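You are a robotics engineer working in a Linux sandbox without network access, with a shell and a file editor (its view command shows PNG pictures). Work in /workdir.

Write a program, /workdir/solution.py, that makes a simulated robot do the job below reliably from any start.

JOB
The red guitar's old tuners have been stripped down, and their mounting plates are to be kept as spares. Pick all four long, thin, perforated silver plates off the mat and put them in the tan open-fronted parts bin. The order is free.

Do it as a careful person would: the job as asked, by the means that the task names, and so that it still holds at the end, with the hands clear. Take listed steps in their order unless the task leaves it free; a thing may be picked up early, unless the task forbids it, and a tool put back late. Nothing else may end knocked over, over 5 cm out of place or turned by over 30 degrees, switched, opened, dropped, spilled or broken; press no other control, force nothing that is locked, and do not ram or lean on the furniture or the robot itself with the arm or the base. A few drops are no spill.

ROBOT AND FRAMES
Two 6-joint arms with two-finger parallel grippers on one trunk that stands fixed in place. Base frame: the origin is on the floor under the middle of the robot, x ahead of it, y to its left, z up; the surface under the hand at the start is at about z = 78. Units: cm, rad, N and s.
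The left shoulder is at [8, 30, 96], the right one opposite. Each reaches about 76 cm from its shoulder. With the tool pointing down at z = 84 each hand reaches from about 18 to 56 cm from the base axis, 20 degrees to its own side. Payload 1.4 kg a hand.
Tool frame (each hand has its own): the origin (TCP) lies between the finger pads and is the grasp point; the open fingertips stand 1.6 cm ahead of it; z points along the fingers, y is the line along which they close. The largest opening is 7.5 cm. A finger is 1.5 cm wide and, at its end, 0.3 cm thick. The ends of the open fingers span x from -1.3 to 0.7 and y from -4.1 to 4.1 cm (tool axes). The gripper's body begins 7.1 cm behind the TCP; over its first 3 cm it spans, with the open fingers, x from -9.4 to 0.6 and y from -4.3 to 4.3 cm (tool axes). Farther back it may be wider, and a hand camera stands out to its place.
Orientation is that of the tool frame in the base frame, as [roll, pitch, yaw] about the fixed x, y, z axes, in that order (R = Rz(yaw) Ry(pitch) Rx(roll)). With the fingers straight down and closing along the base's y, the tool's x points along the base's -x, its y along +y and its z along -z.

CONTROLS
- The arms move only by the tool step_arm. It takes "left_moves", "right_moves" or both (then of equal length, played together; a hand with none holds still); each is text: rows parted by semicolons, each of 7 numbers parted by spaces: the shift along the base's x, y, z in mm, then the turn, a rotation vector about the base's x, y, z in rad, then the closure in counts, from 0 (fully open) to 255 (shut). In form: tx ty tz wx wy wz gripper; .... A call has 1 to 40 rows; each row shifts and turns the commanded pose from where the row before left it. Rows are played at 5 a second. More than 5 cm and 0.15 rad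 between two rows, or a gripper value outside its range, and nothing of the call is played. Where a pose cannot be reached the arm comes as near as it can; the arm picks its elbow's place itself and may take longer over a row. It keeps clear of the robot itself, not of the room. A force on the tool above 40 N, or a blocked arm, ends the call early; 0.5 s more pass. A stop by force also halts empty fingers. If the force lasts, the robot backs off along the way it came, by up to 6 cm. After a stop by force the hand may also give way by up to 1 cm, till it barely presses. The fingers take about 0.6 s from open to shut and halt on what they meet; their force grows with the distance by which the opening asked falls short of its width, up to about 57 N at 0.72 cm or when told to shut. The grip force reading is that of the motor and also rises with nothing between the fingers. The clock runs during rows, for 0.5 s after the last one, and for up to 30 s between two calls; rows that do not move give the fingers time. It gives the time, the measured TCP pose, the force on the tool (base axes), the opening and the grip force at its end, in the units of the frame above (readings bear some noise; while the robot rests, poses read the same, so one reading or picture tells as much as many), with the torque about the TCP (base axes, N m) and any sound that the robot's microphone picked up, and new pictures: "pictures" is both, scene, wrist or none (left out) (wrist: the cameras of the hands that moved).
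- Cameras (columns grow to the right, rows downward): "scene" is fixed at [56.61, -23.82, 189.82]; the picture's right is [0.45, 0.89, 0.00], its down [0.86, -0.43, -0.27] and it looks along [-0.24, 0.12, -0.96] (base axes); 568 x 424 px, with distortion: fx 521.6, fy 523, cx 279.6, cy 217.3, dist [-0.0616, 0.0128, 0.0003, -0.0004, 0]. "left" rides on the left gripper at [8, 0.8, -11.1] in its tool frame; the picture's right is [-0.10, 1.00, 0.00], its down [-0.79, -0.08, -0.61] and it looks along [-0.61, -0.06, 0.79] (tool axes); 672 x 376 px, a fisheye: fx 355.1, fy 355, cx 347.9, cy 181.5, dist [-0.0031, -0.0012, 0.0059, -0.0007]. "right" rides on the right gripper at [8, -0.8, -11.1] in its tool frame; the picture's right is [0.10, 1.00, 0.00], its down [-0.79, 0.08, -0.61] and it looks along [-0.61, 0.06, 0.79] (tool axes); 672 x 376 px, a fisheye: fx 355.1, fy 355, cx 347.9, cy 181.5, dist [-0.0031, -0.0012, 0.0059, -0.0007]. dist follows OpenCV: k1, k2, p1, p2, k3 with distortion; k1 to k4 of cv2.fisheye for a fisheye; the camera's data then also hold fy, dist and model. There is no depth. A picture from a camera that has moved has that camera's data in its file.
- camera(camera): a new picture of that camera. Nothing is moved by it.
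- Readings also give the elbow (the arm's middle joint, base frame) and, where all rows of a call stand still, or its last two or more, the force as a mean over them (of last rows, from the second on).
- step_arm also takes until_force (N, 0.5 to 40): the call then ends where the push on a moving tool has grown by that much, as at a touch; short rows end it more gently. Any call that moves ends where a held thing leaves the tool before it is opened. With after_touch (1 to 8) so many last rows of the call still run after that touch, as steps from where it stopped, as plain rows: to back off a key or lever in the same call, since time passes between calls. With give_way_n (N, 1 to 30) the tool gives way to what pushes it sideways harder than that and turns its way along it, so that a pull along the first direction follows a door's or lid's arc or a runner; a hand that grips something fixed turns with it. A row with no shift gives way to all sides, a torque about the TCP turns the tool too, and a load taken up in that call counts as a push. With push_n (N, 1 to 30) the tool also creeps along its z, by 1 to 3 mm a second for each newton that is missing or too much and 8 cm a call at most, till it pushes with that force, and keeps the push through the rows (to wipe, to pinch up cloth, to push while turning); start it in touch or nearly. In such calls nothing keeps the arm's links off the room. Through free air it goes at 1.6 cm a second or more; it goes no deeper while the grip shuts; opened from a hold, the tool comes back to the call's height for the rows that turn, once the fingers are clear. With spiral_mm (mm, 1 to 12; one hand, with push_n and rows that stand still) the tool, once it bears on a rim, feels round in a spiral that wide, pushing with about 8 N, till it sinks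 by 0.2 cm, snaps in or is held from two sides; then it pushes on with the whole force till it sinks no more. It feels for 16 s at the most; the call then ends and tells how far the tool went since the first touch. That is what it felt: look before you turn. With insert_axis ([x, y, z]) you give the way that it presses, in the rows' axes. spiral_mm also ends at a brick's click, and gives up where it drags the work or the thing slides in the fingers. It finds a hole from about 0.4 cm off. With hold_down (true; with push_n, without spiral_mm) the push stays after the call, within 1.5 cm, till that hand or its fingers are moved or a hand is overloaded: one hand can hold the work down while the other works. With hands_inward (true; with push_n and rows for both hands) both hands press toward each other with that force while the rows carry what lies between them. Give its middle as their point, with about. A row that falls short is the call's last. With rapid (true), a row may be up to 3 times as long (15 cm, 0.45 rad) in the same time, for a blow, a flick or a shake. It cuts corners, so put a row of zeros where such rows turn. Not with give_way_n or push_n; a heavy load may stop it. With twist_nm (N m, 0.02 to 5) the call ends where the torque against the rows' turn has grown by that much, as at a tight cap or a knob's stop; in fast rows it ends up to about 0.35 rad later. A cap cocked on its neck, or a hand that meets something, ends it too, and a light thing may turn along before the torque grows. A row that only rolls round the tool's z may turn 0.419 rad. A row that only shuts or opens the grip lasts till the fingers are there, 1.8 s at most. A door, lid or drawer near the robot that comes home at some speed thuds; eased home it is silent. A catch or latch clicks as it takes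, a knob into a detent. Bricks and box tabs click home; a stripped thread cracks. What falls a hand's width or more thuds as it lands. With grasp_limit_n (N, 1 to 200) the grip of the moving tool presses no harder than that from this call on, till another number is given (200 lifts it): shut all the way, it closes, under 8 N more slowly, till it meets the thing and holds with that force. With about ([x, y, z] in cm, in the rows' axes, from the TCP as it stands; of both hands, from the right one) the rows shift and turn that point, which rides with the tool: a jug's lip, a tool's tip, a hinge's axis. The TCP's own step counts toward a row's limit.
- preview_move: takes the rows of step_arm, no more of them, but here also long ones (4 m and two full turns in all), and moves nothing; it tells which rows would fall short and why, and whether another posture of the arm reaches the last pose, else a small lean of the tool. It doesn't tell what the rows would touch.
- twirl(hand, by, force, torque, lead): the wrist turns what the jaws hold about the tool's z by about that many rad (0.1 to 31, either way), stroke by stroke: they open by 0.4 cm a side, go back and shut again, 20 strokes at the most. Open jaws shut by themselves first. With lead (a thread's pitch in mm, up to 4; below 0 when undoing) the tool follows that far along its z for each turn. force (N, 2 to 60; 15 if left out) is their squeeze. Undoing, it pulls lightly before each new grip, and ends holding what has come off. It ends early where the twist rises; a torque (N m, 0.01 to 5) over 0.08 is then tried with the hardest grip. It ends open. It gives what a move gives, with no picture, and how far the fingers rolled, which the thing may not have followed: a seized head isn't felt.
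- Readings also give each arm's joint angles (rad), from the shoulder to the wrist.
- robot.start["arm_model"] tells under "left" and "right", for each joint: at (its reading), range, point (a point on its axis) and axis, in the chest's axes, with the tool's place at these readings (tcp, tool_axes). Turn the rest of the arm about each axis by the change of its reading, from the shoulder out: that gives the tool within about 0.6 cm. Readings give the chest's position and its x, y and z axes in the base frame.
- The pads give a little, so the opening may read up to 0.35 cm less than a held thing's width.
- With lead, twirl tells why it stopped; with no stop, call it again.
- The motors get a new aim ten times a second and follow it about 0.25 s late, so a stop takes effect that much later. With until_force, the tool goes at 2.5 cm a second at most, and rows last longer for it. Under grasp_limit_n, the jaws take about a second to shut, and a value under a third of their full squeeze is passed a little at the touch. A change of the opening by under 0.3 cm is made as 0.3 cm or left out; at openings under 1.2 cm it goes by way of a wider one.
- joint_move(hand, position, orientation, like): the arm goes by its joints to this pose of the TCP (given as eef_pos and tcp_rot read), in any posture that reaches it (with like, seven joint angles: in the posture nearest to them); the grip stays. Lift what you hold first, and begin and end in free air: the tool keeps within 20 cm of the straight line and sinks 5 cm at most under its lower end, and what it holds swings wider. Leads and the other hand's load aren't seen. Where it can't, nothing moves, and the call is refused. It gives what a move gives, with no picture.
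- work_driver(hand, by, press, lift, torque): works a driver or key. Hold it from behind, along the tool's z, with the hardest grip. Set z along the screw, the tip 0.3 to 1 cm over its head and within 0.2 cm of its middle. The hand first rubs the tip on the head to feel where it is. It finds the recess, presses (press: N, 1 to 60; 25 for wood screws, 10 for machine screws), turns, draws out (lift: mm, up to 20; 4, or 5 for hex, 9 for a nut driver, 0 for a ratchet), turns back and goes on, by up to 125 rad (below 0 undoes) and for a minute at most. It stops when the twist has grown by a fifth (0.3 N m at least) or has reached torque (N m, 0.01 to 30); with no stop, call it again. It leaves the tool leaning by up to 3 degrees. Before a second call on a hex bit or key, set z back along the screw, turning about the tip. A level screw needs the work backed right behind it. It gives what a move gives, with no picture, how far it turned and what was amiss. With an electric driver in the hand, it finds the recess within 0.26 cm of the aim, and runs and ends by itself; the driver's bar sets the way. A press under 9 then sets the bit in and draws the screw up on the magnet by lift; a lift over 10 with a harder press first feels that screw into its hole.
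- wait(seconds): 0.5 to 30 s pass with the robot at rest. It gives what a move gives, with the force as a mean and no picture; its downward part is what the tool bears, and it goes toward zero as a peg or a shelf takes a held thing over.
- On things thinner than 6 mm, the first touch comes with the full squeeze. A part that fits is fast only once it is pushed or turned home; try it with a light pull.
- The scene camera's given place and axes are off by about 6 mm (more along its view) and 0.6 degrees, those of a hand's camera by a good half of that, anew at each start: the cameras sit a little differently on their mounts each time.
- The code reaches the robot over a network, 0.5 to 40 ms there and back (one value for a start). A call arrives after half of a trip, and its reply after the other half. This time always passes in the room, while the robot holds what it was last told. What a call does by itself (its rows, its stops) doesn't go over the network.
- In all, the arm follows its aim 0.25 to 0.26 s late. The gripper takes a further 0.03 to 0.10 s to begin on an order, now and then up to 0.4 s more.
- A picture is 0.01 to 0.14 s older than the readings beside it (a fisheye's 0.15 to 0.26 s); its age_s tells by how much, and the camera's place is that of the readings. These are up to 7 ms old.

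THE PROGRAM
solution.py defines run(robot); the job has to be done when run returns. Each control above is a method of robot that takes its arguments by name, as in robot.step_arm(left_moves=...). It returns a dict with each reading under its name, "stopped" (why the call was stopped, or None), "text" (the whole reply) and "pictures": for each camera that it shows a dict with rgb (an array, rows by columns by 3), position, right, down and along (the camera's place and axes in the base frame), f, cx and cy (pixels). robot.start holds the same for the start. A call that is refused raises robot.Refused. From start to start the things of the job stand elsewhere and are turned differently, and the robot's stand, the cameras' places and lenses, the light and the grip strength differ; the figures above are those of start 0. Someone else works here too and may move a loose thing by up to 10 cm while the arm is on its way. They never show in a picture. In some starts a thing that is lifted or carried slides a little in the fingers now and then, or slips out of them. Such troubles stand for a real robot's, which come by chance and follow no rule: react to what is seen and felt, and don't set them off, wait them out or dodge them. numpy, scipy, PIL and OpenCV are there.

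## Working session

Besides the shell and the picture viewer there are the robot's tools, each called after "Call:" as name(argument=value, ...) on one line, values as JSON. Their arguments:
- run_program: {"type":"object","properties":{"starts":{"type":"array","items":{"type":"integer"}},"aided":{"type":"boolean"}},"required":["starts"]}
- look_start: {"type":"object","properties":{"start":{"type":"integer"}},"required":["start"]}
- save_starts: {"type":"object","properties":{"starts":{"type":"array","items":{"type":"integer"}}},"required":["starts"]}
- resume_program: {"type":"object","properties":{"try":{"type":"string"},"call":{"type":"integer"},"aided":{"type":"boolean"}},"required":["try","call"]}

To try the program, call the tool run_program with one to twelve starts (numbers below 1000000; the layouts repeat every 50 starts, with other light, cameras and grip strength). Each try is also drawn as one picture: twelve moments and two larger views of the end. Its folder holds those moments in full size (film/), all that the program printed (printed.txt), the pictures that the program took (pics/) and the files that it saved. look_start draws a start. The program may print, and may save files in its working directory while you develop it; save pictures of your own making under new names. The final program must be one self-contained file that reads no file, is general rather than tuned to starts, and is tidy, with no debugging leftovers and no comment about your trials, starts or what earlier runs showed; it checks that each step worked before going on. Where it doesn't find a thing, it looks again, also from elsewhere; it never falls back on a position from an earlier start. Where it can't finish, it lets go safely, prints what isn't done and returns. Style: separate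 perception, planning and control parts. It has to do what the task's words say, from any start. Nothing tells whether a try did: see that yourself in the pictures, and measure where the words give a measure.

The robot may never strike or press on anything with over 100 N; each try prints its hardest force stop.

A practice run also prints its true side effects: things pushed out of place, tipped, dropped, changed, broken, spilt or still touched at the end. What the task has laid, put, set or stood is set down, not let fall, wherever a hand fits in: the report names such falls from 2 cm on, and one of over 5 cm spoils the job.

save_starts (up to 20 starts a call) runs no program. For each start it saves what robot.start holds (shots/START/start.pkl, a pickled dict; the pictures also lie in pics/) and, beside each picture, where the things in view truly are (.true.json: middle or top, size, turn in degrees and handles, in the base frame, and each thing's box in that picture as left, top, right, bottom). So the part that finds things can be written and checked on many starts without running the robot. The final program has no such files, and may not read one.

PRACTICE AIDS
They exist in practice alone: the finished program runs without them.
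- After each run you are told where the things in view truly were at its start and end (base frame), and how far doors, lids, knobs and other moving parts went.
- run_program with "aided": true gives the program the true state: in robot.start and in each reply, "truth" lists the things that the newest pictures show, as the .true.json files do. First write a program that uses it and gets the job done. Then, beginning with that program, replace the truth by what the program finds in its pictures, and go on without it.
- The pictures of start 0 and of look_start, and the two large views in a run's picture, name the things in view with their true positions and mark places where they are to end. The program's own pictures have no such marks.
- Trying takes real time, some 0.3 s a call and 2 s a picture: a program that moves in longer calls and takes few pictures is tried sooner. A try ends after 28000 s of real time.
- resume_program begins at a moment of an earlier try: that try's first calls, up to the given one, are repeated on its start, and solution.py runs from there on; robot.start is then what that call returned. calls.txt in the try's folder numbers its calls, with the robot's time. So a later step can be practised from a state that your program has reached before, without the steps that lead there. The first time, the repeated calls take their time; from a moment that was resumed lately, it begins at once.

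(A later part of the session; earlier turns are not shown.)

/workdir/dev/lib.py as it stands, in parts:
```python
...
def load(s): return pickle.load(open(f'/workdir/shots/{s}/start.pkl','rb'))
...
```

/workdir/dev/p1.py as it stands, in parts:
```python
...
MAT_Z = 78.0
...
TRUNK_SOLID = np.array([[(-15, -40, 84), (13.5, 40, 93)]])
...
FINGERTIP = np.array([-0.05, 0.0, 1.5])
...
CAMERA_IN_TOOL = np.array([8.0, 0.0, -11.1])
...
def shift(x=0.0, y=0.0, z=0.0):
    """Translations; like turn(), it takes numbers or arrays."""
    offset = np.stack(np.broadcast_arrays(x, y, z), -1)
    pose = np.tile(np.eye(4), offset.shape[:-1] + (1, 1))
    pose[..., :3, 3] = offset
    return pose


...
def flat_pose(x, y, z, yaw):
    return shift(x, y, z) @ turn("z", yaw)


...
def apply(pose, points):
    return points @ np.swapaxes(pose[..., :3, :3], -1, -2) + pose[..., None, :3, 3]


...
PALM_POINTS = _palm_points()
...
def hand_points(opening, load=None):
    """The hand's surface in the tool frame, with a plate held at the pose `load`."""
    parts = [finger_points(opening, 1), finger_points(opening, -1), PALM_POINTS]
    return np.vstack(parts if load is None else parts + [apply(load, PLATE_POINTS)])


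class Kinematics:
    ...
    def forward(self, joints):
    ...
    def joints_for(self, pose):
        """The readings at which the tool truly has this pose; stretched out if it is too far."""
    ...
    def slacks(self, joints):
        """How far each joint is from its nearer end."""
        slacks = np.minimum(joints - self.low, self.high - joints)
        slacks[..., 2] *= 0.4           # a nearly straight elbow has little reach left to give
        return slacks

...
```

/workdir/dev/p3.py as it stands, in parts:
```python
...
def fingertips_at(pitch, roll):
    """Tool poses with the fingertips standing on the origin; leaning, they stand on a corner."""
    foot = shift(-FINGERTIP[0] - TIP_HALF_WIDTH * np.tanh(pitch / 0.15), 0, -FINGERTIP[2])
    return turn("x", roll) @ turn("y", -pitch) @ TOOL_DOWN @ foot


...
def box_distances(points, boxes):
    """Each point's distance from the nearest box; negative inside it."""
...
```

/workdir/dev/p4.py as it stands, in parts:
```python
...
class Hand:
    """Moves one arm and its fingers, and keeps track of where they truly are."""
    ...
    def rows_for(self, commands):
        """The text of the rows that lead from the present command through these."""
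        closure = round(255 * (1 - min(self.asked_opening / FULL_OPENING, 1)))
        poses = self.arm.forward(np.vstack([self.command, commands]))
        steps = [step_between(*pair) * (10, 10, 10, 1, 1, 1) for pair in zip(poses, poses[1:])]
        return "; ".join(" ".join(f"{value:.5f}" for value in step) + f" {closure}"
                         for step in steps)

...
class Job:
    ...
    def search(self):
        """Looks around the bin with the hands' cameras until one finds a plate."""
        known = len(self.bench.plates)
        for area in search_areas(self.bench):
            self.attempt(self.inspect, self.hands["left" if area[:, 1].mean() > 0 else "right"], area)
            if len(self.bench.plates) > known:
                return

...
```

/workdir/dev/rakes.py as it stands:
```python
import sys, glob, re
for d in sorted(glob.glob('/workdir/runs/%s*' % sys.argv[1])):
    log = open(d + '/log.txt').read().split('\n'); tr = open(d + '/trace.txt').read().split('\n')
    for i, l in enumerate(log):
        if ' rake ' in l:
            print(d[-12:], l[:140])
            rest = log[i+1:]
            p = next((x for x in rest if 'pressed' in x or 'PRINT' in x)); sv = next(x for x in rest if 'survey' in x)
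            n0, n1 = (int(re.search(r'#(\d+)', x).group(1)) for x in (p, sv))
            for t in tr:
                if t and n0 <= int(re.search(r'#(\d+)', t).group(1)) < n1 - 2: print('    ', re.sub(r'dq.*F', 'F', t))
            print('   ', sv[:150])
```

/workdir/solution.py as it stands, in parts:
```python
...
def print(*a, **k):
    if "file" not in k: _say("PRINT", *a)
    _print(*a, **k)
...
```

Call:
run_program(starts=[168,169,153], aided=true)

```text
start 168: the program ran to its end; ended at 290 s after 128 calls; force stops 0; side effects: none; picture: runs/017_start168/film.png
truly, at the start (base frame, cm): tuner plate middle [50.6, -9.9, 78.2], turned -60.0 degrees; parts bin middle [48.0, 7.0, 84.2], turned -90.0 degrees; tuner plate middle [39.4, -4.1, 78.2], turned -6.0 degrees; tuner plate middle [60.1, 22.9, 78.2], turned 139.0 degrees; tuner plate middle [29.3, 25.1, 78.2], turned 74.0 degrees; stock tuner key middle [51.5, 10.7, 79.6], turned to 0.0 degrees (shut 0.0, open 360.0); stock tuner middle [51.7, 8.4, 79.5], turned 145.0 degrees; stock tuner key middle [55.0, 10.6, 79.6], turned to 0.0 degrees (shut 0.0, open 360.0); stock tuner middle [55.9, 8.4, 79.5], turned 163.0 degrees; steel parts dish middle [66.0, 37.0, 80.1], turned -90.0 degrees; stock tuner key middle [51.1, 5.2, 79.6], turned to 0.0 degrees (shut 0.0, open 360.0); red guitar low E-string tuning key middle [69.3, -36.4, 85.0], turned to 0.0 degrees (shut 0.0, open 360.0); stock tuner key middle [54.7, 4.9, 79.6], turned to 0.0 degrees (shut 0.0, open 360.0); stock tuner middle [51.8, 2.9, 79.5], turned 154.0 degrees; red guitar A-string tuning key middle [71.5, -33.3, 84.5], turned to 0.0 degrees (shut 0.0, open 360.0); stock tuner middle [56.0, 3.0, 79.5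], turned 172.0 degrees
truly, at the end (base frame, cm): tuner plate middle [43.8, 8.4, 79.0], turned -180.0 degrees; parts bin middle [48.0, 7.0, 84.2], turned -90.0 degrees; tuner plate middle [43.6, 6.2, 78.9], turned 1.0 degrees; tuner plate middle [44.3, 8.1, 78.6], turned 180.0 degrees; tuner plate middle [44.0, 5.3, 78.6], turned -176.0 degrees; red guitar's saddle middle [34.7, -89.8, 88.3], turned -128.0 degrees; red cutaway guitar middle [54.2, -64.4, 83.3], turned -128.0 degrees
truly, parts that move: stock tuner key turns from 0 (shut) to 360 (open) degrees: 0 at the start, 0 to 0 on the way, 0 at the end; stock tuner key turns from 0 (shut) to 360 (open) degrees: 0 at the start, 0 to 0 on the way, 0 at the end; stock tuner key turns from 0 (shut) to 360 (open) degrees: 0 at the start, 0 to 0 on the way, 0 at the end; red guitar low E-string tuning key turns from 0 (shut) to 360 (open) degrees: 0 at the start, 0 to 0 on the way, 0 at the end; stock tuner key turns from 0 (shut) to 360 (open) degrees: 0 at the start, 0 to 0 on the way, 0 at the end; red guitar A-string tuning key turns from 0 (shut) to 360 (open) degrees: 0 at the start, 0 to 0 on the way, 0 at the end; low E tuner turns from -1 (shut) to 1 (open) degrees: -0 at the start, -0 to -0 on the way, -0 at the end; low E string post turns from 0 (shut) to 360 (open) degrees: -0 at the start, -0 to -0 on the way, -0 at the end
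left hand: the plate isn't where it was
All four plates were laid in the bin, and none is left on the mat.

start 169: the program ran to its end; ended at 424 s after 189 calls; force stops 0; side effects: none; picture: runs/017_start169/film.png
truly, at the start (base frame, cm): tuner plate middle [54.4, -8.6, 78.2], turned 176.0 degrees; parts bin middle [48.0, 2.0, 84.2], turned -90.0 degrees; tuner plate middle [30.7, -9.4, 78.2], turned -173.0 degrees; tuner plate middle [48.8, 14.8, 78.2], turned 165.0 degrees; tuner plate middle [43.5, 29.1, 78.2], turned -158.0 degrees; steel parts dish middle [66.0, 32.0, 80.1], turned -90.0 degrees; stock tuner key middle [51.5, 5.7, 79.6], turned to 0.0 degrees (shut 0.0, open 360.0); stock tuner key middle [55.0, 5.6, 79.6], turned to 0.0 degrees (shut 0.0, open 360.0); stock tuner middle [51.7, 3.4, 79.5], turned 145.0 degrees; stock tuner middle [51.8, -2.1, 79.5], turned 154.0 degrees; red guitar low E-string tuning key middle [69.3, -41.4, 85.0], turned to 0.0 degrees (shut 0.0, open 360.0); stock tuner middle [55.9, 3.4, 79.5], turned 163.0 degrees; red guitar A-string tuning key middle [71.5, -38.3, 84.5], turned to 0.0 degrees (shut 0.0, open 360.0); stock tuner key middle [51.1, 0.2, 79.6], turned to 0.0 degrees (shut 0.0, open 360.0); stock tuner middle [56.0, -2.0, 79.5], turned 172.0 degrees; low E tuner middle [71.6, -42.6, 85.0], turned to -0.0 degrees (shut -1.0, open 1.0)
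truly, at the end (base frame, cm): tuner plate middle [43.9, 0.9, 79.0], turned -180.0 degrees; parts bin middle [48.0, 2.0, 84.2], turned -90.0 degrees; tuner plate middle [44.3, 0.5, 78.6], turned 5.0 degrees; tuner plate middle [44.4, 4.1, 79.0], turned 179.0 degrees; tuner plate middle [44.1, 4.4, 78.6], turned 173.0 degrees; red guitar's saddle middle [34.7, -94.8, 88.3], turned -128.0 degrees; red cutaway guitar middle [54.2, -69.4, 83.3], turned -128.0 degrees
truly, parts that move: stock tuner key turns from 0 (shut) to 360 (open) degrees: 0 at the start, 0 to 0 on the way, 0 at the end; stock tuner key turns from 0 (shut) to 360 (open) degrees: 0 at the start, 0 to 0 on the way, 0 at the end; red guitar low E-string tuning key turns from 0 (shut) to 360 (open) degrees: 0 at the start, 0 to 0 on the way, 0 at the end; red guitar A-string tuning key turns from 0 (shut) to 360 (open) degrees: 0 at the start, 0 to 0 on the way, 0 at the end; stock tuner key turns from 0 (shut) to 360 (open) degrees: 0 at the start, 0 to 0 on the way, 0 at the end; low E tuner turns from -1 (shut) to 1 (open) degrees: -0 at the start, -0 to -0 on the way, -0 at the end; low E string post turns from 0 (shut) to 360 (open) degrees: -0 at the start, -0 to -0 on the way, -0 at the end; red guitar D-string tuning key turns from 0 (shut) to 360 (open) degrees: 0 at the start, 0 to 0 on the way, 0 at the end
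right hand: the arm fell short of its aim
left hand: the arm fell short of its aim
All four plates were laid in the bin, and none is left on the mat.

start 153: the program ran to its end; ended at 259 s after 121 calls; force stops 0; side effects: none; picture: runs/017_start153/film.png
truly, at the start (base frame, cm): tuner plate middle [61.2, -11.8, 78.2], turned -13.0 degrees; parts bin middle [45.8, 4.1, 84.2], turned -96.0 degrees; tuner plate middle [46.0, -7.6, 78.2], turned 177.0 degrees; tuner plate middle [50.1, 28.5, 78.2], turned -146.0 degrees; tuner plate middle [38.1, 22.6, 78.2], turned 113.0 degrees; stock tuner key middle [49.6, 7.4, 79.6], turned to 0.0 degrees (shut 0.0, open 360.0); stock tuner middle [49.6, 5.1, 79.5], turned 139.0 degrees; stock tuner key middle [53.1, 6.9, 79.6], turned to 0.0 degrees (shut 0.0, open 360.0); steel parts dish middle [66.0, 37.0, 80.1], turned -90.0 degrees; stock tuner middle [53.9, 4.7, 79.5], turned 157.0 degrees; red guitar low E-string tuning key middle [69.3, -36.4, 85.0], turned to 0.0 degrees (shut 0.0, open 360.0); stock tuner key middle [48.7, 1.9, 79.6], turned to 0.0 degrees (shut 0.0, open 360.0); stock tuner middle [49.1, -0.3, 79.5], turned 148.0 degrees; red guitar A-string tuning key middle [71.5, -33.3, 84.5], turned to 0.0 degrees (shut 0.0, open 360.0); stock tuner key middle [52.2, 1.3, 79.6], turned to 0.0 degrees (shut 0.0, open 360.0); stock tuner middle [53.3, -0.7, 79.5], turned 166.0 degrees
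truly, at the end (base frame, cm): tuner plate middle [41.9, 6.0, 79.0], turned -6.0 degrees; parts bin middle [45.8, 4.1, 84.2], turned -96.0 degrees; tuner plate middle [41.7, 3.5, 79.0], turned 175.0 degrees; tuner plate middle [42.0, 6.3, 78.6], turned 173.0 degrees; tuner plate middle [41.8, 3.6, 78.6], turned 173.0 degrees; red guitar's saddle middle [34.7, -89.8, 88.3], turned -128.0 degrees; red cutaway guitar middle [54.2, -64.4, 83.3], turned -128.0 degrees
truly, parts that move: stock tuner key turns from 0 (shut) to 360 (open) degrees: 0 at the start, 0 to 0 on the way, 0 at the end; stock tuner key turns from 0 (shut) to 360 (open) degrees: 0 at the start, 0 to 0 on the way, 0 at the end; red guitar low E-string tuning key turns from 0 (shut) to 360 (open) degrees: 0 at the start, 0 to 0 on the way, 0 at the end; stock tuner key turns from 0 (shut) to 360 (open) degrees: 0 at the start, 0 to 0 on the way, 0 at the end; red guitar A-string tuning key turns from 0 (shut) to 360 (open) degrees: 0 at the start, 0 to 0 on the way, 0 at the end; stock tuner key turns from 0 (shut) to 360 (open) degrees: 0 at the start, 0 to 0 on the way, 0 at the end; low E tuner turns from -1 (shut) to 1 (open) degrees: -0 at the start, -0 to -0 on the way, -0 at the end; low E string post turns from 0 (shut) to 360 (open) degrees: -0 at the start, -0 to -0 on the way, -0 at the end
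All four plates were laid in the bin, and none is left on the mat.
```

```bash
cd /workdir; python3 dev/rakes.py 017; grep -B12 -A3 "fell short" runs/017_start169/log.txt | cut -c1-170
```

```text
017_start153 177.9 #82 TOUCH right rake [0.   4.45] plate [46.04 -7.13] cost 6.4 at [0.67 2.25] pitch 14 roll 21 room 1.1 slack 0.46
     197.9 #90 r tip [46.94 -4.86 78.13] cmd-tip [-0.27 -0.11 -0.93] F [0.7, -0.9, 4.5]
     199.4 #91 r tip [47.17 -5.51 78.23] cmd-tip [-0.24 -1.37 -0.17] F [4.1, 4.7, -1.2]
     200.8 #92 r tip [46.95 -7.06 78.26] cmd-tip [-0.43 -0.98 -0.02] F [1.1, 1.7, -0.9]
     202.1 #93 r tip [46.94 -8.6  78.37] cmd-tip [-0.53 -1.   -0.15] F [4.6, 2.3, -0.3]
     203.5 #94 r tip [46.79 -9.94 78.42] cmd-tip [-0.49 -1.09 -0.27] F [3.9, 2.9, -0.4]
    212.2 #97 survey [45.92  4.58] 174 [(45.7, -10.7, 176)] laid 3
017_start168 207.1 #90 TOUCH right rake [0.   4.45] plate [40.65 -4.45] cost 9.7 at [-0.67  2.3 ] pitch -14 roll 21 room 0.7 slack 0.32
     229.2 #99 r tip [40.34 -2.13 77.95] cmd-tip [-0.42 -0.11 -0.78] F [-4.4, -3.2, 4.1]
     230.8 #100 r tip [40.49 -3.09 77.97] cmd-tip [-0.2  -1.25 -0.31] F [3.5, 3.9, 0.5]
     232.1 #101 r tip [40.32 -4.59 78.06] cmd-tip [-0.55 -1.01 -0.22] F [3.2, 2.5, -0.2]
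     233.7 #102 r tip [39.94 -6.1  78.04] cmd-tip [-0.35 -0.99 -0.2 ] F [5.3, 3.2, 0.3]
     235.0 #103 r tip [39.92 -6.99 78.04] cmd-tip [-0.19 -1.18 -0.24] F [4.1, 3.9, 1.0]
    244.1 #106 survey [49.14  6.7 ] -180 [(40.1, -8.0, 177)] laid 3
017_start169 195.2 #82 TOUCH left rake [8.95 0.  ] plate [50.37 14.06] cost 8.6 at [7.68 0.32] pitch 14 roll -21 room 2.3 slack 0.29
     217.3 #94 l tip [57.89 12.15 78.01] cmd-tip [-0.25 -0.09 -1.02] F [-2.6, 1.6, 4.9]
     218.9 #95 l tip [57.51 12.37 78.25] cmd-tip [-1.6   0.39 -0.44] F [10.3, -2.2, -0.1]
     220.3 #96 l tip [56.53 12.61 78.2 ] cmd-tip [-1.48  0.41 -0.16] F [5.5, -2.5, 0.8]
     221.6 #97 l tip [55.07 12.84 78.15] cmd-tip [-0.95  0.44  0.11] F [5.7, -0.9, -0.2]
     223.2 #98 l tip [53.7  13.26 78.19] cmd-tip [-0.54  0.5   0.26] F [4.7, -2.2, -1.2]
     224.5 #99 l tip [52.11 13.69 78.09] cmd-tip [-0.31  0.47  0.41] F [5.1, -2.5, -0.4]
     226.1 #100 l tip [50.68 14.07 78.17] cmd-tip [-0.41  0.38  0.43] F [4.9, -0.7, -1.2]
     227.4 #101 l tip [49.15 14.47 78.12] cmd-tip [-0.43  0.4   0.38] F [4.8, -1.9, -0.4]
    235.9 #104 survey [49.58  1.05] -180 [(42.1, 17.0, 159), (56.1, -9.8, -4)] laid 2
017_start169 310.5 #132 TOUCH right rake [-4.95  0.  ] plate [56.16 -9.54] cost 39.3 at [-7.58  0.59] pitch -26 roll 12 room 1.2 slack 0.42
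     327.3 #142 r tip [48.31 -8.18 78.04] cmd-tip [-0.38 -0.05 -0.76] F [-2.8, -1.3, 3.7]
     328.9 #143 r tip [49.03 -8.29 78.12] cmd-tip [ 1.28 -0.11 -0.73] F [-7.4, -0.8, 4.4]
     330.2 #144 r tip [50.12 -8.35 78.05] cmd-tip [ 1.26 -0.27 -0.81] F [-10.2, -1.3, 4.6]
     331.6 #145 r tip [51.22 -8.34 78.12] cmd-tip [ 1.3  -0.3  -0.58] F [-8.7, -0.2, 3.4]
     332.9 #146 r tip [52.94 -8.47 78.26] cmd-tip [ 0.39 -0.34 -0.55] F [-9.8, -1.0, 1.7]
     334.3 #147 r tip [54.3  -8.58 78.18] cmd-tip [ 0.21 -0.34 -0.49] F [-6.8, -1.6, 1.8]
    343.4 #150 survey [49.59  1.06] -180 [(59.9, -12.1, 153)] laid 3
017_start169 343.4 #150 TOUCH right rake [0.   6.95] plate [ 59.89 -12.12] cost 5.3 at [-0.32  3.12] pitch -26 roll 12 room 2.1 slack 0.18
     361.8 #158 r tip [61.24 -8.65 78.3 ] cmd-tip [-0.48 -0.04 -1.32] F [0.3, -0.6, 2.6]
     363.3 #159 r tip [60.86 -9.78 78.34] cmd-tip [-0.6  -0.72 -0.15] F [7.9, 2.3, -1.4]
     364.9 #160 r tip [ 60.08 -11.18  78.47] cmd-tip [-0.58 -0.73 -0.24] F [7.1, 2.8, -0.1]
     366.4 #161 r tip [ 59.46 -12.45  78.5 ] cmd-tip [-0.64 -0.85 -0.42] F [6.5, 2.1, 0.0]
     368.0 #162 r tip [ 58.77 -13.72  78.47] cmd-tip [-0.71 -0.79 -0.4 ] F [1.5, 1.9, 0.7]
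     369.5 #163 r tip [ 58.12 -15.04  78.42] cmd-tip [-0.69 -0.78 -0.35] F [7.1, 1.5, -0.4]
    378.6 #166 survey [49.58  1.05] -180 [(57.6, -16.6, 159)] laid 3
 76.0 #29 opening 2.8 2.8
 86.7 #33 survey [49.59  1.05] -180 [(32.0, -10.4, 6), (50.4, 14.1, 165), (56.1, -9.8, -4)] laid 1
 86.7 #33 TOUCH right  plate [ 31.97 -10.42] cost 5.3 at [2.37 0.  ] pitch 40 roll 0 room 1.6 slack 0.22
 96.0 #35 rebase [ 0.    0.    0.67 -0.79  0.    0.  ]
 96.0 #35 look6 r h14.9 OK d [ 0.08 -0.08  0.09] 0.2 surp 1.2 mount [-0.2   0.12 -0.  ] B77:0.88 98:0.99
 99.4 #37 look7 r h5.2 OK d [-0.01 -0.02 -0.17] 0.4 surp 1.4 mount [-0.2   0.12  0.2 ] B52:0.87 56:0.98
101.9 #39 look8 r h0.9 OK d [ 0.16  0.14 -0.14] 0.5 surp 1.8 mount [-0.2   0.12  0.2 ] B29:0.69 61:0.98
102.8 #40 settled [-0.01  0.14 -0.13] 0.5
103.6 #41 TEXT ["right hand out of reach, approached as far as the arm can: row 1 (row 1: the arm would meet the robot's body; short by 1.1 cm and 0.017 rad)"]
105.1 #43 TEXT ["right hand out of reach, approached as far as the arm can: row 1 (row 1: the arm would meet the robot's body; short by 0.4 cm and 0.0 rad)"]
106.6 #45 TEXT ["right hand out of reach, approached as far as the arm can: row 1 (row 1: the arm would meet the robot's body; short by 0.4 cm and 0.0 rad)"]
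108.0 #47 TEXT ["right hand out of reach, approached as far as the arm can: row 1 (row 1: the arm would meet the robot's body; short by 0.4 cm and 0.0 rad)"]
108.0 #47 PRINT right hand: the arm fell short of its aim
116.5 #50 survey [49.58  1.05] -180 [(32.0, -10.4, 6), (50.4, 14.1, 165)] laid 1
116.5 #50 TOUCH left  plate [ 31.97 -10.42] cost 5.1 at [2.37 0.  ] pitch 40 roll 0 room 1.6 slack 0.42
127.8 #52 look9 l h14.7 OK d [ 0.03  0.12 -0.06] 0.6 surp 0.8 mount [0.04 0.04 0.6 ] B77:0.90 1:1.00
131.1 #54 look10 l h5.5 OK d [-0.1  -0.04 -0.3 ] 1.0 surp 2.6 mount [0.04 0.04 0.6 ] B59:0.83 49:0.84
132.5 #55 TEXT ["left hand out of reach, approached as far as the arm can: row 3 (row 3: the arm would meet the robot's body; short by 1.0 cm and 0.0 rad)"]
133.4 #56 rebase [-0.11  3.4   2.74 -6.64 -0.1   0.  ]
133.4 #56 look11 l h3.5 OK d [ 0.06 -0.03 -0.13] 0.5 surp 1.6 mount [0.04 0.04 0.6 ] B48:0.79 65:0.97
134.4 #57 TEXT ["left hand out of reach, approached as far as the arm can: row 1 (row 1: the arm would meet the robot's body; short by 0.4 cm and 0.0 rad)"]
136.7 #59 TEXT ["left hand out of reach, approached as far as the arm can: row 1 (row 1: the arm would meet the robot's body; short by 2.2 cm and 0.0 rad)"]
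136.7 #59 PRINT left hand: the arm fell short of its aim
139.2 #60 rebase [ 0.    0.   -2.22  1.18  0.    0.09]
146.6 #62 survey [49.58  1.06] -180 [(32.0, -10.4, 6), (50.4, 14.1, 165)] laid 1
146.6 #62 TOUCH left  plate [ 31.96 -10.42] cost 5.7 at [-1.8  0. ] pitch -0 roll -4 room 1.8 slack 0.11
```

```bash
cd /workdir; cat > dev/x_body.py <<'EOF'

import pickle
def run(robot):
    rng = np.random.default_rng(1)
    out = []
    for side in ("left", "right"):
        hand = Hand(robot, side); arm = hand.arm
        start = arm.forward(hand.joints)
        n = 0
        while n < 150:
            x, y, heading, pitch, roll = rng.uniform(20, 38), rng.uniform(-35, 35), rng.uniform(-2, 2), rng.uniform(-0.45, 0.72), rng.choice([0, 0, 0.37, -0.37])
            low = flat_pose(x, y, MAT_Z - 2, heading) @ fingertips_at(pitch, roll)
            poses = shift(z=np.arange(18, -0.1, -1.0)) @ low
            q = arm.joints_for(poses)
            if arm.slacks(q).min() < 0.03: continue
            wrist = apply(low, np.array([[-4.4, 0, -24.0]]))[0]
            if min(wrist[0], apply(low, PALM_POINTS)[:, 0].min()) > 21: continue
            n += 1
            cross = np.linspace(hand.joints, q[0], 9)[1:-1]
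            cross[:, 1] -= 0.2 * np.sin(np.linspace(0, np.pi, 9)[1:-1])
            text = robot.preview_move(**{side + "_moves": hand.rows_for(np.vstack([cross, q]))})["text"]
            out.append((side, q, poses, text))
            if n < 5: print(text[:700])
    pickle.dump(out, open("body.pkl", "wb"))
EOF
cat dev/p1.py dev/p2.py dev/p3.py dev/p4.py dev/x_body.py > solution.py
```

```text
(no output)
```

Call:
run_program(starts=[0], aided=true)

```text
start 0: the program ran to its end; ended at 5 s after 300 calls; force stops 0; side effects: none; picture: runs/018_start0/film.png
truly, at the start (base frame, cm): tuner plate middle [31.0, -45.5, 78.2], turned -66.0 degrees; parts bin middle [33.4, -23.7, 84.2], turned -157.0 degrees; tuner plate middle [21.6, -36.8, 78.2], turned -75.0 degrees; tuner plate middle [54.7, -21.4, 78.2], turned -55.0 degrees; tuner plate middle [39.5, -1.6, 78.2], turned -151.0 degrees; red guitar low E-string tuning key middle [19.7, -71.2, 85.0], turned to 0.0 degrees (shut 0.0, open 360.0); red guitar A-string tuning key middle [23.5, -70.6, 84.5], turned to 0.0 degrees (shut 0.0, open 360.0); red guitar D-string tuning key middle [27.3, -69.9, 83.9], turned to 0.0 degrees (shut 0.0, open 360.0); low E string post middle [21.1, -73.7, 86.7], turned to -0.0 degrees (shut 0.0, open 360.0); low E tuner middle [20.6, -73.7, 85.0], turned to -0.0 degrees (shut -1.0, open 1.0); A string post middle [24.9, -73.2, 86.2], turned to -0.0 degrees (shut 0.0, open 360.0); A tuner middle [24.3, -73.1, 84.4], turned to -0.0 degrees (shut -1.0, open 1.0); tuner washer middle [28.8, -69.3, 78.0], turned 151.0 degrees; tuner washer middle [27.6, -70.5, 78.0], turned 94.0 degrees; tuner washer middle [29.4, -71.5, 78.0], turned -20.0 degrees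; loose string post middle [33.1, -65.7, 78.3], turned 151.0 degrees
truly, at the end (base frame, cm): tuner plate middle [31.0, -45.5, 78.2], turned -66.0 degrees; parts bin middle [33.4, -23.7, 84.2], turned -157.0 degrees; tuner plate middle [21.6, -36.8, 78.2], turned -75.0 degrees; tuner plate middle [54.7, -21.4, 78.2], turned -55.0 degrees; tuner plate middle [39.5, -1.6, 78.2], turned -151.0 degrees; red guitar low E-string tuning key middle [19.7, -71.2, 85.0], turned to 0.0 degrees (shut 0.0, open 360.0); red guitar A-string tuning key middle [23.5, -70.6, 84.5], turned to 0.0 degrees (shut 0.0, open 360.0); red guitar D-string tuning key middle [27.3, -69.9, 83.9], turned to 0.0 degrees (shut 0.0, open 360.0); low E string post middle [21.1, -73.7, 86.7], turned to -0.0 degrees (shut 0.0, open 360.0); low E tuner middle [20.6, -73.7, 85.0], turned to -0.0 degrees (shut -1.0, open 1.0); A string post middle [24.9, -73.2, 86.2], turned to -0.0 degrees (shut 0.0, open 360.0); A tuner middle [24.3, -73.1, 84.4], turned to -0.0 degrees (shut -1.0, open 1.0); tuner washer middle [28.8, -69.3, 78.0], turned 151.0 degrees; tuner washer middle [27.6, -70.5, 78.0], turned 94.0 degrees; tuner washer middle [29.4, -71.5, 78.0], turned -20.0 degrees; loose string post middle [33.1, -65.7, 78.3], turned 151.0 degrees
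truly, parts that move: red guitar low E-string tuning key turns from 0 (shut) to 360 (open) degrees: 0 at the start, 0 to 0 on the way, 0 at the end; red guitar A-string tuning key turns from 0 (shut) to 360 (open) degrees: 0 at the start, 0 to 0 on the way, 0 at the end; red guitar D-string tuning key turns from 0 (shut) to 360 (open) degrees: 0 at the start, 0 to 0 on the way, 0 at the end; low E string post turns from 0 (shut) to 360 (open) degrees: -0 at the start, -0 to -0 on the way, -0 at the end; low E tuner turns from -1 (shut) to 1 (open) degrees: -0 at the start, -0 to -0 on the way, -0 at the end; A string post turns from 0 (shut) to 360 (open) degrees: -0 at the start, -0 to -0 on the way, -0 at the end; A tuner turns from -1 (shut) to 1 (open) degrees: -0 at the start, -0 to -0 on the way, -0 at the end
every row is in reach
every row is in reach
left hand would fall short: row 23, 24, 25, 26 (row 23: the arm would meet the robot's body; short by 0.9 cm and 0.0 rad; no clear posture reaches the last pose from here; it does with the tool turned by [-0.209, 0.105, -0.105] rad about the base axes)
every row is in reach
every row is in reach
every row is in reach
every row is in reach
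right hand would fall short: row 22, 23, 24, 25, 26 (row 22: the arm would meet the robot's body; short by 0.5 cm and 0.0 rad; no clear posture reaches the last pose from here; it does with the tool turned by [-0.175, 0.192, -0.035] rad about the base axes)
```

```bash
cd /workdir; cat dev/p1.py dev/p2.py dev/p3.py dev/p4.py > /tmp/sol.py; cat > dev/t_body.py <<'EOF'
import sys, pickle, re, collections
sys.path.insert(0, '/tmp'); from sol import *
import matplotlib
EOF
cat > dev/t_body.py <<'EOF'
import sys, pickle, re, collections
sys.path.insert(0, '/tmp'); from sol import *
np.set_printoptions(precision=1, suppress=True, linewidth=200)
D = pickle.load(open('runs/018_start0/body.pkl', 'rb'))
why = collections.Counter()
rows = []
for side, q, poses, text in D:
    m = re.search(r'\(row (\d+): ([^;]*);', text)
    why[m.group(2) if m else text[:40]] += 1
    first = int(m.group(1)) - 8 if m else 19
    rows.append((side, q, poses, first, m and m.group(2)))
print(why)
def wrist_pts(poses, q, side):
    # centre of wrist, and the wrist-pitch joint
    c = apply(poses, np.array([[-4.4, 0, -16.63]]))[..., 0, :]
    sw = np.arctan2(c[..., 1] - (30 if side == 'left' else -30), c[..., 0] - 8); dip = q[..., 1] + q[..., 2] + q[..., 3]
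    j = c - 7.4 * np.stack([np.sin(dip) * np.cos(sw), np.sin(dip) * np.sin(sw), np.cos(dip)], -1)
    return c, j
for side, q, poses, first, w in rows:
    if w and 'body' in w and 0 <= first:
        c, j = wrist_pts(poses[first], q[first], side)
        pts = apply(poses[first], hand_points(7.5))
        print(side[0], first, 'c', c, 'j', j, 'trunk hand %.1f' % box_distances(pts, TRUNK_SOLID).min(), pts[np.argmin(box_distances(pts, TRUNK_SOLID))], 'q', q[first])
pickle.dump(rows, open('/tmp/rows.pkl', 'wb'))
EOF
python3 dev/t_body.py | head -120
```

```text
Counter({'every row is in reach': 191, "the arm would meet the robot's body": 108, 'the arm would meet the other arm': 1})
l 15 c [25.4 16.6 96.7] j [ 23.5  18.1 103.7] trunk hand 2.6 [16.1 14.2 84.5] q [0.6 0.1 2.6 0.2 2.1 1. ]
l 9 c [ 25.6  24.4 101.4] j [ 26.   24.3 108.8] trunk hand 3.3 [12.7 29.7 96.3] q [ 0.3 -0.1  2.5  0.8  1.9 -0.1]
l 13 c [16.3  4.  98.4] j [ 15.4   6.8 105.2] trunk hand -4.0 [ 7.8  3.7 88. ] q [1.2 0.2 2.4 0.2 2.1 0.9]
l 15 c [24.4 36.7 96.9] j [ 24.7  36.8 104.3] trunk hand 1.3 [14.7 25.1 93.3] q [-0.4  0.   2.6  0.6  1.5  0.7]
l 14 c [17.9 -4.6 98. ] j [ 17.   -1.3 104.5] trunk hand -4.2 [ 9.3 -0.6 88.5] q [1.2 0.4 2.  0.2 1.9 0.5]
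l 10 c [ 15.3  -1.7 101.5] j [ 14.6   1.2 108.3] trunk hand -1.5 [11.9 -9.1 91.5] q [ 1.3  0.3  2.1  0.4  1.8 -0.4]
l 18 c [25.8 27.3 93.5] j [ 23.   27.8 100.3] trunk hand 1.3 [14.8 19.3 85.9] q [ 0.1  0.1  2.8 -0.1  1.4  0.8]
l 15 c [22.4 32.1 97.6] j [ 22.1  32.  105. ] trunk hand 2.6 [16.1 31.1 86.2] q [-0.1 -0.2  2.7  0.6  1.1 -1.5]
l 13 c [17.1 -1.3 97.7] j [ 15.9   2.8 103.8] trunk hand -4.4 [ 7.5 -3.1 88.6] q [ 1.2  0.3  2.2 -0.   1.9  1.1]
l 10 c [ 14.4 -14.6 101.4] j [ 14.1 -12.5 108.5] trunk hand -2.7 [10.8 -5.3 90.3] q [1.4 0.7 1.4 0.7 2.1 0.3]
l 14 c [19.9 -7.7 98.7] j [ 19.2  -5.3 105.7] trunk hand -3.9 [ 9.4 -1.6 89.1] q [1.2 0.6 1.8 0.5 1.8 0.5]
l 14 c [19.  19.1 96.7] j [ 15.8  22.2 102.6] trunk hand -3.0 [10.5 11.9 87.4] q [ 0.7 -0.2  2.9 -0.2  1.8  0.9]
l 14 c [21.1 -6.9 96.8] j [ 21.2  -7.  104.2] trunk hand -1.9 [11.6 -1.6 85.9] q [1.2 0.7 1.7 0.8 2.2 1. ]
l 15 c [ 25.7 -10.7  96.8] j [ 25.3  -9.8 104.1] trunk hand 2.4 [ 15.9 -11.2  84.7] q [1.1 0.8 1.4 0.8 2.2 1.3]
l 13 c [22.1 41.5 97.4] j [ 22.9  42.2 104.8] trunk hand 2.4 [15.8 40.3 86.1] q [-0.6  0.   2.6  0.7  1.3  1. ]
l 13 c [18.8 37.9 95. ] j [ 18.2  37.4 102.4] trunk hand 2.4 [15.9 28.9 86.1] q [-0.6 -0.1  2.8  0.3  1.   1. ]
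l 16 c [ 27.  -13.1  95.4] j [ 25.5  -9.7 101.8] trunk hand 0.5 [ 14.  -14.7  87.1] q [1.1 0.9 1.4 0.3 1.6 0.9]
l 14 c [23.2 17.1 97.6] j [ 19.8  20.  103.6] trunk hand 1.0 [14.5 21.1 85.3] q [ 0.6 -0.1  2.7 -0.1  1.6 -0. ]
l 18 c [24.5 24.2 93.5] j [ 21.7  25.2 100.3] trunk hand -0.1 [13.4 16.2 86. ] q [ 0.3  0.1  2.8 -0.1  1.5  0.9]
l 10 c [ 16.7  16.1 101.4] j [ 14.3  20.  107.2] trunk hand -2.7 [10.8 22.9 88.8] q [ 0.9 -0.4  2.8  0.1  1.5 -0.1]
l 18 c [24.7 16.6 93.5] j [ 22.4  18.4 100.3] trunk hand -2.0 [11.5 12.4 86.6] q [ 0.6  0.2  2.6 -0.1  1.4  0.8]
l 16 c [23.2 19.3 96.6] j [ 20.6  21.1 103.3] trunk hand -1.1 [12.4 23.8 86.4] q [ 0.6 -0.1  2.7  0.   1.6 -0. ]
l 12 c [ 21.9  29.  100.5] j [ 21.6  29.  107.9] trunk hand 1.0 [14.5 30.1 89.9] q [ 0.1 -0.3  2.7  0.7  1.5 -1.1]
l 13 c [24.1 38.2 97. ] j [ 25.   38.7 104.3] trunk hand 0.6 [13.6 40.6 85.8] q [-0.4  0.   2.6  0.7  0.8 -1.2]
l 2 c [ 19.1  38.6 109.3] j [ 18.4  38.  116.7] trunk hand 2.9 [15.7 37.2 94.9] q [-0.6 -0.5  2.4  1.1  1.2  0. ]
l 10 c [ 20.7  19.4 102.8] j [ 19.8  20.1 110.1] trunk hand 0.4 [13.9 14.4 92.9] q [ 0.6 -0.3  2.6  0.7  1.3 -1. ]
l 8 c [ 15.9 -17.3 102.8] j [ 15.2 -12.8 108.7] trunk hand -1.7 [ 11.8 -24.2  91.3] q [ 1.4  0.7  1.4  0.4  1.6 -0.6]
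l 17 c [27.1  4.5 94.4] j [ 24.9   7.5 100.8] trunk hand 0.9 [14.4  6.4 85.7] q [ 0.9  0.4  2.2 -0.1  1.4  0.4]
l 15 c [22.9 12.9 96.9] j [ 23.4  12.4 104.3] trunk hand 1.8 [15.3  6.2 85.2] q [0.8 0.2 2.4 0.6 2.1 1.7]
l 8 c [ 16.1   1.8 101.4] j [ 16.6   0.1 108.6] trunk hand -1.7 [11.6  8.5 91.3] q [ 1.2  0.3  2.   1.   2.  -0. ]
l 17 c [25.2  2.3 95.7] j [ 23.7   4.7 102.5] trunk hand 0.8 [14.3  7.3 85.8] q [1.  0.4 2.2 0.2 1.7 0.3]
l 9 c [ 19.4  30.6 100.6] j [ 19.3  30.6 108. ] trunk hand -0.5 [13.  31.1 89.4] q [-0.  -0.4  2.7  0.8  1.2  1.6]
l 15 c [19.7 -2.6 96.1] j [ 19.5  -2.2 103.5] trunk hand -3.1 [10.4  1.4 87.3] q [1.2 0.5 2.  0.6 2.2 0.8]
l 14 c [20.8 -6.4 97.8] j [ 20.8  -6.4 105.2] trunk hand -2.0 [11.5 -8.  86.8] q [1.2 0.6 1.7 0.8 2.2 1.6]
l 17 c [26.5  1.8 94.5] j [ 27.5   0.2 101.7] trunk hand -0.4 [13.1  2.8 86.6] q [0.9 0.6 1.9 0.9 2.  1.3]
l 11 c [ 19.2  -7.6 101.8] j [ 18.5  -5.3 108.8] trunk hand -1.6 [11.2 -0.7 91.4] q [1.2 0.5 1.7 0.6 1.7 0.3]
l 16 c [25.2 34.  95.4] j [ 25.4  34.  102.8] trunk hand -0.6 [12.9 37.7 86.7] q [-0.2  0.1  2.6  0.5  1.  -0.9]
l 18 c [26.1 12.9 94.8] j [ 25.3  13.6 102.1] trunk hand 0.1 [13.6  9.8 86.2] q [0.7 0.3 2.4 0.3 1.8 1.1]
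l 17 c [27.3 38.2 94.2] j [ 27.8  38.4 101.6] trunk hand 1.8 [15.1 40.9 85.1] q [-0.4  0.2  2.5  0.5  1.  -1. ]
l 18 c [24.7  4.8 94.8] j [ 23.5   6.7 101.8] trunk hand -0.6 [12.9  9.1 85.7] q [0.9 0.4 2.2 0.2 1.7 0.4]
l 9 c [ 21.5  -1.9 102.6] j [ 21.8  -2.6 110. ] trunk hand 0.6 [14.1  3.2 92.1] q [ 1.1  0.4  1.8  1.   1.6 -0.3]
l 16 c [19.8 -7.3 95.4] j [ 19.3  -5.5 102.6] trunk hand -0.5 [13.   2.6 85.6] q [1.2 0.6 1.8 0.4 2.  0.2]
l 13 c [18.  10.7 98.4] j [ 17.   12.7 105.4] trunk hand 2.3 [15.8 14.  86.1] q [ 1.  -0.   2.6  0.3  1.8 -0.5]
l 15 c [17.8 18.1 96.1] j [ 15.5  21.  102.5] trunk hand -3.5 [10.  11.2 87.9] q [ 0.8 -0.2  2.9 -0.1  1.9  1.2]
l 8 c [ 13.6  -1.8 103.5] j [ 13.2   0.7 110.5] trunk hand -2.0 [11.5 -5.9 90.8] q [ 1.3  0.2  2.1  0.5  1.8 -0.4]
l 13 c [21.2 31.8 99.8] j [ 20.1  31.7 107.1] trunk hand 1.2 [14.7 32.5 88.5] q [-0.1 -0.3  2.7  0.6  1.9  1.1]
l 16 c [ 19.2 -12.4  96.5] j [ 18.7 -10.4 103.6] trunk hand -4.2 [  8.9 -10.6  88.2] q [1.3 0.7 1.5 0.6 1.9 0.8]
l 12 c [ 18.2  -4.8 100.6] j [ 18.6  -6.  107.9] trunk hand -3.6 [ 9.8 -9.7 89.4] q [1.2 0.5 1.7 1.1 2.  2. ]
l 14 c [19.6 16.4 98.5] j [ 17.4  19.  105. ] trunk hand -2.8 [10.7 23.3 87.8] q [ 0.8 -0.2  2.7  0.1  1.5 -0. ]
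l 16 c [20.6 14.2 96.5] j [ 20.8  14.  103.9] trunk hand -2.1 [11.4  7.4 86.1] q [0.8 0.1 2.5 0.5 2.  1.6]
l 14 c [24.2 14.1 96.4] j [ 22.9  15.4 103.6] trunk hand 0.9 [14.4 19.5 85.7] q [0.7 0.1 2.5 0.2 2.3 0.6]
l 18 c [23.5 -9.5 94.8] j [ 22.6  -7.1 101.7] trunk hand 1.0 [14.5 -1.1 85.4] q [1.2 0.7 1.7 0.4 1.7 0.2]
l 16 c [26.6 29.7 95.4] j [ 23.7  29.7 102.2] trunk hand 0.7 [14.2 25.8 86.8] q [0.  0.  2.7 0.  1.2 0. ]
l 15 c [22.7  1.4 97.8] j [ 22.   3. 105.] trunk hand 0.8 [14.3 -4.7 88.9] q [ 1.   0.4  2.1  0.4  1.3 -0.8]
l 13 c [25.2 -3.9 97.1] j [ 22.9   0.6 102.4] trunk hand 1.1 [14.6 -2.  85.9] q [ 1.1  0.5  2.  -0.1  1.4  0.4]
l 12 c [17.2  8.8 98. ] j [ 15.3  13.1 103.7] trunk hand -4.2 [ 8.8  3.7 88.8] q [ 1.1  0.   2.6 -0.2  2.   1. ]
l 4 c [ 22.1  25.3 108.2] j [ 18.6  26.4 114.6] trunk hand 3.1 [13.6 24.3 96.1] q [ 0.3 -0.6  2.5  0.7  1.7  0.1]
l 18 c [22.9 25.5 94.7] j [ 23.8  25.2 102. ] trunk hand 2.6 [16.1 34.1 86.4] q [0.3 0.1 2.7 0.5 2.  1.9]
l 14 c [22.6 11.2 96.9] j [ 21.7  12.4 104.2] trunk hand -1.0 [12.5 14.3 85.5] q [0.8 0.1 2.5 0.3 2.2 0.6]
l 15 c [22.9 22.1 96.9] j [ 23.   22.1 104.3] trunk hand 2.3 [15.8 19.  86.6] q [ 0.4 -0.   2.6  0.5  1.6 -1.3]
l 17 c [21.7 -9.9 94.5] j [ 21.4  -8.8 101.9] trunk hand -0.1 [13.4 -0.2 85.7] q [1.2 0.8 1.6 0.6 2.  0.3]
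r 14 c [26.   5.3 96.8] j [ 24.    1.4 102.7] trunk hand 1.9 [15.4 10.2 86.5] q [1.1 0.6 1.9 0.  1.8 1. ]
r 17 c [25.2 15.6 94.5] j [ 24.   12.6 101.1] trunk hand 0.6 [14.1  8.3 86.4] q [1.2 0.9 1.3 0.5 1.3 0.3]
r 9 c [ 19.4  13.5 103.7] j [ 19.2  12.7 111. ] trunk hand -0.9 [12.4 14.8 92.1] q [ 1.3  0.7  1.2  1.   1.5 -0.6]
r 3 c [ 22.2 -31.2 109.7] j [ 19.6 -31.  116.7] trunk hand 6.2 [ 11.8 -31.9  99.2] q [-0.1 -0.5  2.4  0.9  1.6  0. ]
r 14 c [ 22.2 -18.1  97.7] j [ 20.  -20.  104.5] trunk hand -0.9 [ 12.6 -17.3  85.6] q [ 0.6 -0.1  2.7  0.1  2.1  0.8]
r 15 c [ 21.5 -34.8  95.7] j [ 20.3 -34.3 102.9] trunk hand -1.4 [ 12.  -23.1  91.6] q [-0.3 -0.1  2.8  0.3  1.2  0.6]
r 18 c [ 25.7 -16.   94.7] j [ 23.5 -17.7 101.6] trunk hand 1.2 [ 14.7 -21.3  85.1] q [0.6 0.2 2.6 0.  1.6 0. ]
r 14 c [ 23.  -40.2  96.7] j [ 24.4 -41.2 103.9] trunk hand 1.6 [ 13.1 -41.6  85.7] q [-0.5  0.1  2.5  0.8  0.9 -1.4]
r 15 c [20.5  3.4 97.7] j [ 19.6   1.  104.7] trunk hand -3.4 [10.1 -2.9 88.1] q [1.2 0.5 2.  0.3 1.7 0.4]
r 14 c [ 19.7 -33.3  95.4] j [ 17.8 -32.8 102.5] trunk hand 2.8 [ 16.3 -25.9  85.3] q [-0.2 -0.2  2.9  0.2  1.2  1.3]
r 9 c [ 20.2  12.6 103.7] j [ 19.9  11.5 111. ] trunk hand -0.5 [12.9 15.7 92.5] q [ 1.2  0.7  1.3  1.   1.5 -0.6]
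r 14 c [19.   6.5 97.5] j [ 18.   3. 104.] trunk hand 0.8 [14.3 13.9 88. ] q [ 1.2  0.5  1.9  0.2  1.7 -0.6]
r 16 c [26.9 -3.6 95.1] j [ 24.5  -7.  101.3] trunk hand 2.4 [15.9  1.8 85.7] q [ 0.9  0.4  2.2 -0.1  1.7  0.9]
r 13 c [20.6 12.7 97.3] j [ 19.2   7.9 102.8] trunk hand -3.5 [10.  12.1 87.5] q [1.2 0.7 1.7 0.  1.7 0.7]
r 18 c [ 26.7 -39.9  93.5] j [ 27.7 -40.4 100.8] trunk hand 0.3 [ 13.8 -39.8  86.2] q [-0.4  0.3  2.5  0.5  1.2 -0.8]
r 16 c [22.7  3.2 96.8] j [ 21.8   1.  103.8] trunk hand 2.7 [16.2  2.9 85.5] q [ 1.1  0.5  2.   0.3  1.5 -0.3]
r 8 c [ 25.8 -30.6 103.7] j [ 26.5 -30.6 111.1] trunk hand 5.0 [ 18.5 -27.6  86.1] q [-0.  -0.2  2.4  1.   1.6 -0.2]
r 15 c [ 23.8 -18.6  96.2] j [ 20.4 -21.1 102.3] trunk hand -0.6 [ 12.9 -15.9  85.5] q [ 0.6 -0.   2.7 -0.2  1.6  0.7]
r 10 c [ 21.8 -15.7  98.9] j [ 23.3 -14.2 106. ] trunk hand 1.0 [ 14.5 -20.3  89.2] q [ 0.7  0.1  2.4  0.9  2.  -0.1]
r 12 c [18.3  2.1 99. ] j [ 17.1  -1.5 105.3] trunk hand -3.2 [10.3  1.  88.2] q [1.2 0.3 2.1 0.1 2.1 0.7]
r 14 c [20.5 10.5 97.7] j [ 19.3   6.4 103.8] trunk hand 0.9 [14.4  3.  85.6] q [1.2 0.6 1.8 0.1 1.6 0.1]
r 13 c [18.7 12.9 98.2] j [ 17.6   8.5 103.9] trunk hand -1.3 [12.2  7.2 85.3] q [1.3 0.7 1.7 0.1 1.8 0.3]
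r 17 c [ 23.2 -11.1  94.5] j [ 21.9 -12.7 101.6] trunk hand 0.2 [ 13.7 -19.4  85.4] q [0.8 0.2 2.5 0.1 2.  0.1]
r 10 c [ 20.8 -28.3 102.6] j [ 20.8 -28.3 110. ] trunk hand 0.7 [ 14.2 -25.2  91.9] q [ 0.1 -0.4  2.6  0.9  1.7  1.6]
r 8 c [ 13.4 -17.6 103.4] j [ 12.5 -19.8 110.4] trunk hand -2.1 [ 11.4 -16.1  90.8] q [ 1.  -0.6  2.7  0.7  1.8 -0.7]
r 17 c [ 23.9 -24.1  95.7] j [ 23.8 -24.1 103.1] trunk hand 2.5 [ 16.  -19.1  85.7] q [ 0.3  0.   2.7  0.5  1.4 -1.5]
r 4 c [ 21.2 -19.8 107.2] j [ 21.  -19.9 114.6] trunk hand 3.5 [ 16.8 -19.9  94.2] q [ 0.6 -0.3  2.4  1.   2.   0.2]
r 14 c [ 17.9 -11.5  97.5] j [ 16.6 -13.9 104.4] trunk hand -4.2 [ 8.7 -4.4 88.8] q [ 1.  -0.   2.6  0.2  1.9  1.6]
r 11 c [ 17.8  -0.6 100.2] j [ 17.8  -0.6 107.6] trunk hand -0.3 [ 11.1 -11.6  92.7] q [1.2 0.3 2.1 0.8 1.9 0.2]
r 18 c [28.8 -7.7 93.5] j [ 29.5  -6.9 100.8] trunk hand 2.2 [15.7 -9.1 85.3] q [0.8 0.5 2.1 0.7 2.1 1. ]
r 15 c [21.6  4.8 97.2] j [ 20.7   2.3 104.1] trunk hand -2.1 [11.4  3.9 86.9] q [1.1 0.5 1.9 0.3 2.  0.8]
r 14 c [ 23.  -35.4  97. ] j [ 24.2 -35.8 104.3] trunk hand -0.5 [ 12.6 -39.5  86.8] q [-0.3 -0.   2.6  0.7  1.  -1.2]
r 9 c [ 21.9 -18.5 100.2] j [ 23.6 -17.1 107.2] trunk hand 0.6 [ 14.1 -26.4  92. ] q [ 0.6 -0.   2.5  1.   1.9 -0.7]
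r 12 c [ 20.9 -32.8  99.8] j [ 20.9 -32.8 107.2] trunk hand 0.4 [ 13.9 -36.   89.4] q [-0.2 -0.3  2.7  0.7  1.5  1.6]
r 13 c [ 20.4 -19.7  97.5] j [ 18.3 -21.4 104.4] trunk hand 0.8 [14.3 -6.5 93.1] q [ 0.6 -0.2  2.8  0.2  1.6  1.8]
r 18 c [ 26.5 -12.1  93.5] j [ 25.4 -13.1 100.7] trunk hand -0.0 [ 13.5 -18.1  87.5] q [0.7 0.3 2.4 0.2 1.2 0. ]
r 9 c [ 15.9   4.  100.4] j [ 16.4   6.1 107.5] trunk hand -3.7 [ 9.8  2.1 89.2] q [ 1.3  0.5  1.8  1.2  1.8 -0.7]
r 9 c [ 26.4  -6.1 100.4] j [ 26.   -6.6 107.7] trunk hand 2.5 [16.  -2.3 91.3] q [0.9 0.3 2.1 0.7 1.2 1.8]
r 13 c [20.3  2.6 98.5] j [ 19.   -1.  104.9] trunk hand -2.1 [11.4 -0.2 86.2] q [1.2 0.4 2.1 0.1 1.9 0.5]
r 16 c [ 24.9 -34.1  95.4] j [ 26.1 -34.4 102.7] trunk hand 0.5 [ 13.7 -40.5  86.7] q [-0.2  0.1  2.6  0.6  1.  -1.1]
r 13 c [16.9 12.8 97.6] j [ 16.1   9.  103.9] trunk hand -4.4 [ 7.7 15.7 88.4] q [1.3 0.7 1.7 0.3 2.  1.2]
r 16 c [ 23.7 -36.4  96.4] j [ 23.3 -36.3 103.8] trunk hand -0.3 [ 13.2 -26.4  90.9] q [-0.3 -0.   2.7  0.4  1.6  0.6]
r 16 c [20.9 12.3 95.5] j [ 19.8   8.8 101.9] trunk hand -4.2 [ 8.4 13.4 88.2] q [1.2 0.7 1.6 0.2 1.7 1. ]
r 3 c [ 20.6 -39.1 108.5] j [ 18.7 -37.7 115.5] trunk hand 5.3 [ 12.1 -32.6  98.3] q [-0.6 -0.5  2.4  0.8  1.2  0. ]
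r 18 c [ 21.6 -11.5  94.8] j [ 20.8 -12.6 102.1] trunk hand -3.5 [ 10.  -12.1  88. ] q [0.9 0.2 2.5 0.3 1.8 1. ]
r 10 c [ 15.4  -4.9 101.1] j [ 14.2  -8.8 107.3] trunk hand -1.1 [12.4  4.7 91.9] q [ 1.2  0.   2.4  0.1  1.7 -0.5]
r 16 c [ 21.9 -10.9  96.6] j [ 21.5 -11.5 104. ] trunk hand -2.4 [10.7 -7.2 86.4] q [0.9 0.2 2.4 0.4 2.  1.3]
```

```bash
cd /workdir; cat > dev/t_body2.py <<'EOF'
import sys, pickle
sys.path.insert(0, '/tmp'); from sol import *
from scipy.optimize import differential_evolution
np.set_printoptions(precision=1, suppress=True, linewidth=200)
rows = pickle.load(open('/tmp/rows.pkl', 'rb'))
P, Y = [], []
for side, q, poses, first, w in rows:
    if w and ('other' in w or first < 0): continue
    for k in range(max(0, min(first, 19) - 3), min(first + 1, 19)):
        P.append(poses[k]); Y.append(k == first)
P, Y = np.array(P), np.array(Y)
print(len(P), Y.sum())
MARKS = {'all': hand_points(3.6)[::3],
 'few': np.array([FINGERTIP, CAMERA_IN_TOOL, (-9.4, 4.3, -7.1), (-9.4, -4.3, -7.1), (0.6, 4.3, -7.1), (0.6, -4.3, -7.1), (-4.4, 0, -19)])}
for name, marks in MARKS.items():
    pts = apply(P, marks); pts[..., 1] = np.abs(pts[..., 1])
    def dist(v):
        X, Yw, Z, m, sx, sy, sz = v
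        boxes = np.array([[(-15, -50, 60), (X, Yw, Z)], [(-15, 30 - sy, 60), (sx, 30 + sy, sz)]])
        return box_distances(pts, boxes).min(-1) - m
    def loss(v):
        d = dist(v)
        return np.where(Y, 3 * np.clip(d + 0.3, 0, 3), np.clip(-d + 0.3, 0, 3)).sum()
    r = differential_evolution(loss, [(5, 18), (30, 50), (78, 95), (0, 5), (5, 20), (0, 12), (85, 105)], seed=0, maxiter=60, tol=1e-4)
    d = dist(r.x)
    print(name, r.x, r.fun, 'hit d', np.percentile(d[Y], [0, 10, 50, 90, 95, 100]), 'free d', np.percentile(d[~Y], [0, 2, 5, 10, 50]))
EOF
python3 dev/t_body2.py
```

```text
1004 108
all [ 17.8  43.6  86.2   0.   11.3   4.7 101.5] 155.7354959398508 hit d [-1.9 -1.1 -0.3  0.2  0.4  1.4] free d [-2.5 -1.  -0.5 -0.1  1.4]
few [17.8 43.4 86.1  0.8 15.2  6.8 98.9] 230.4331756055355 hit d [-3.1 -1.1 -0.3  1.4  1.9  3.3] free d [-2.4 -0.7 -0.3  0.   1.7]
```

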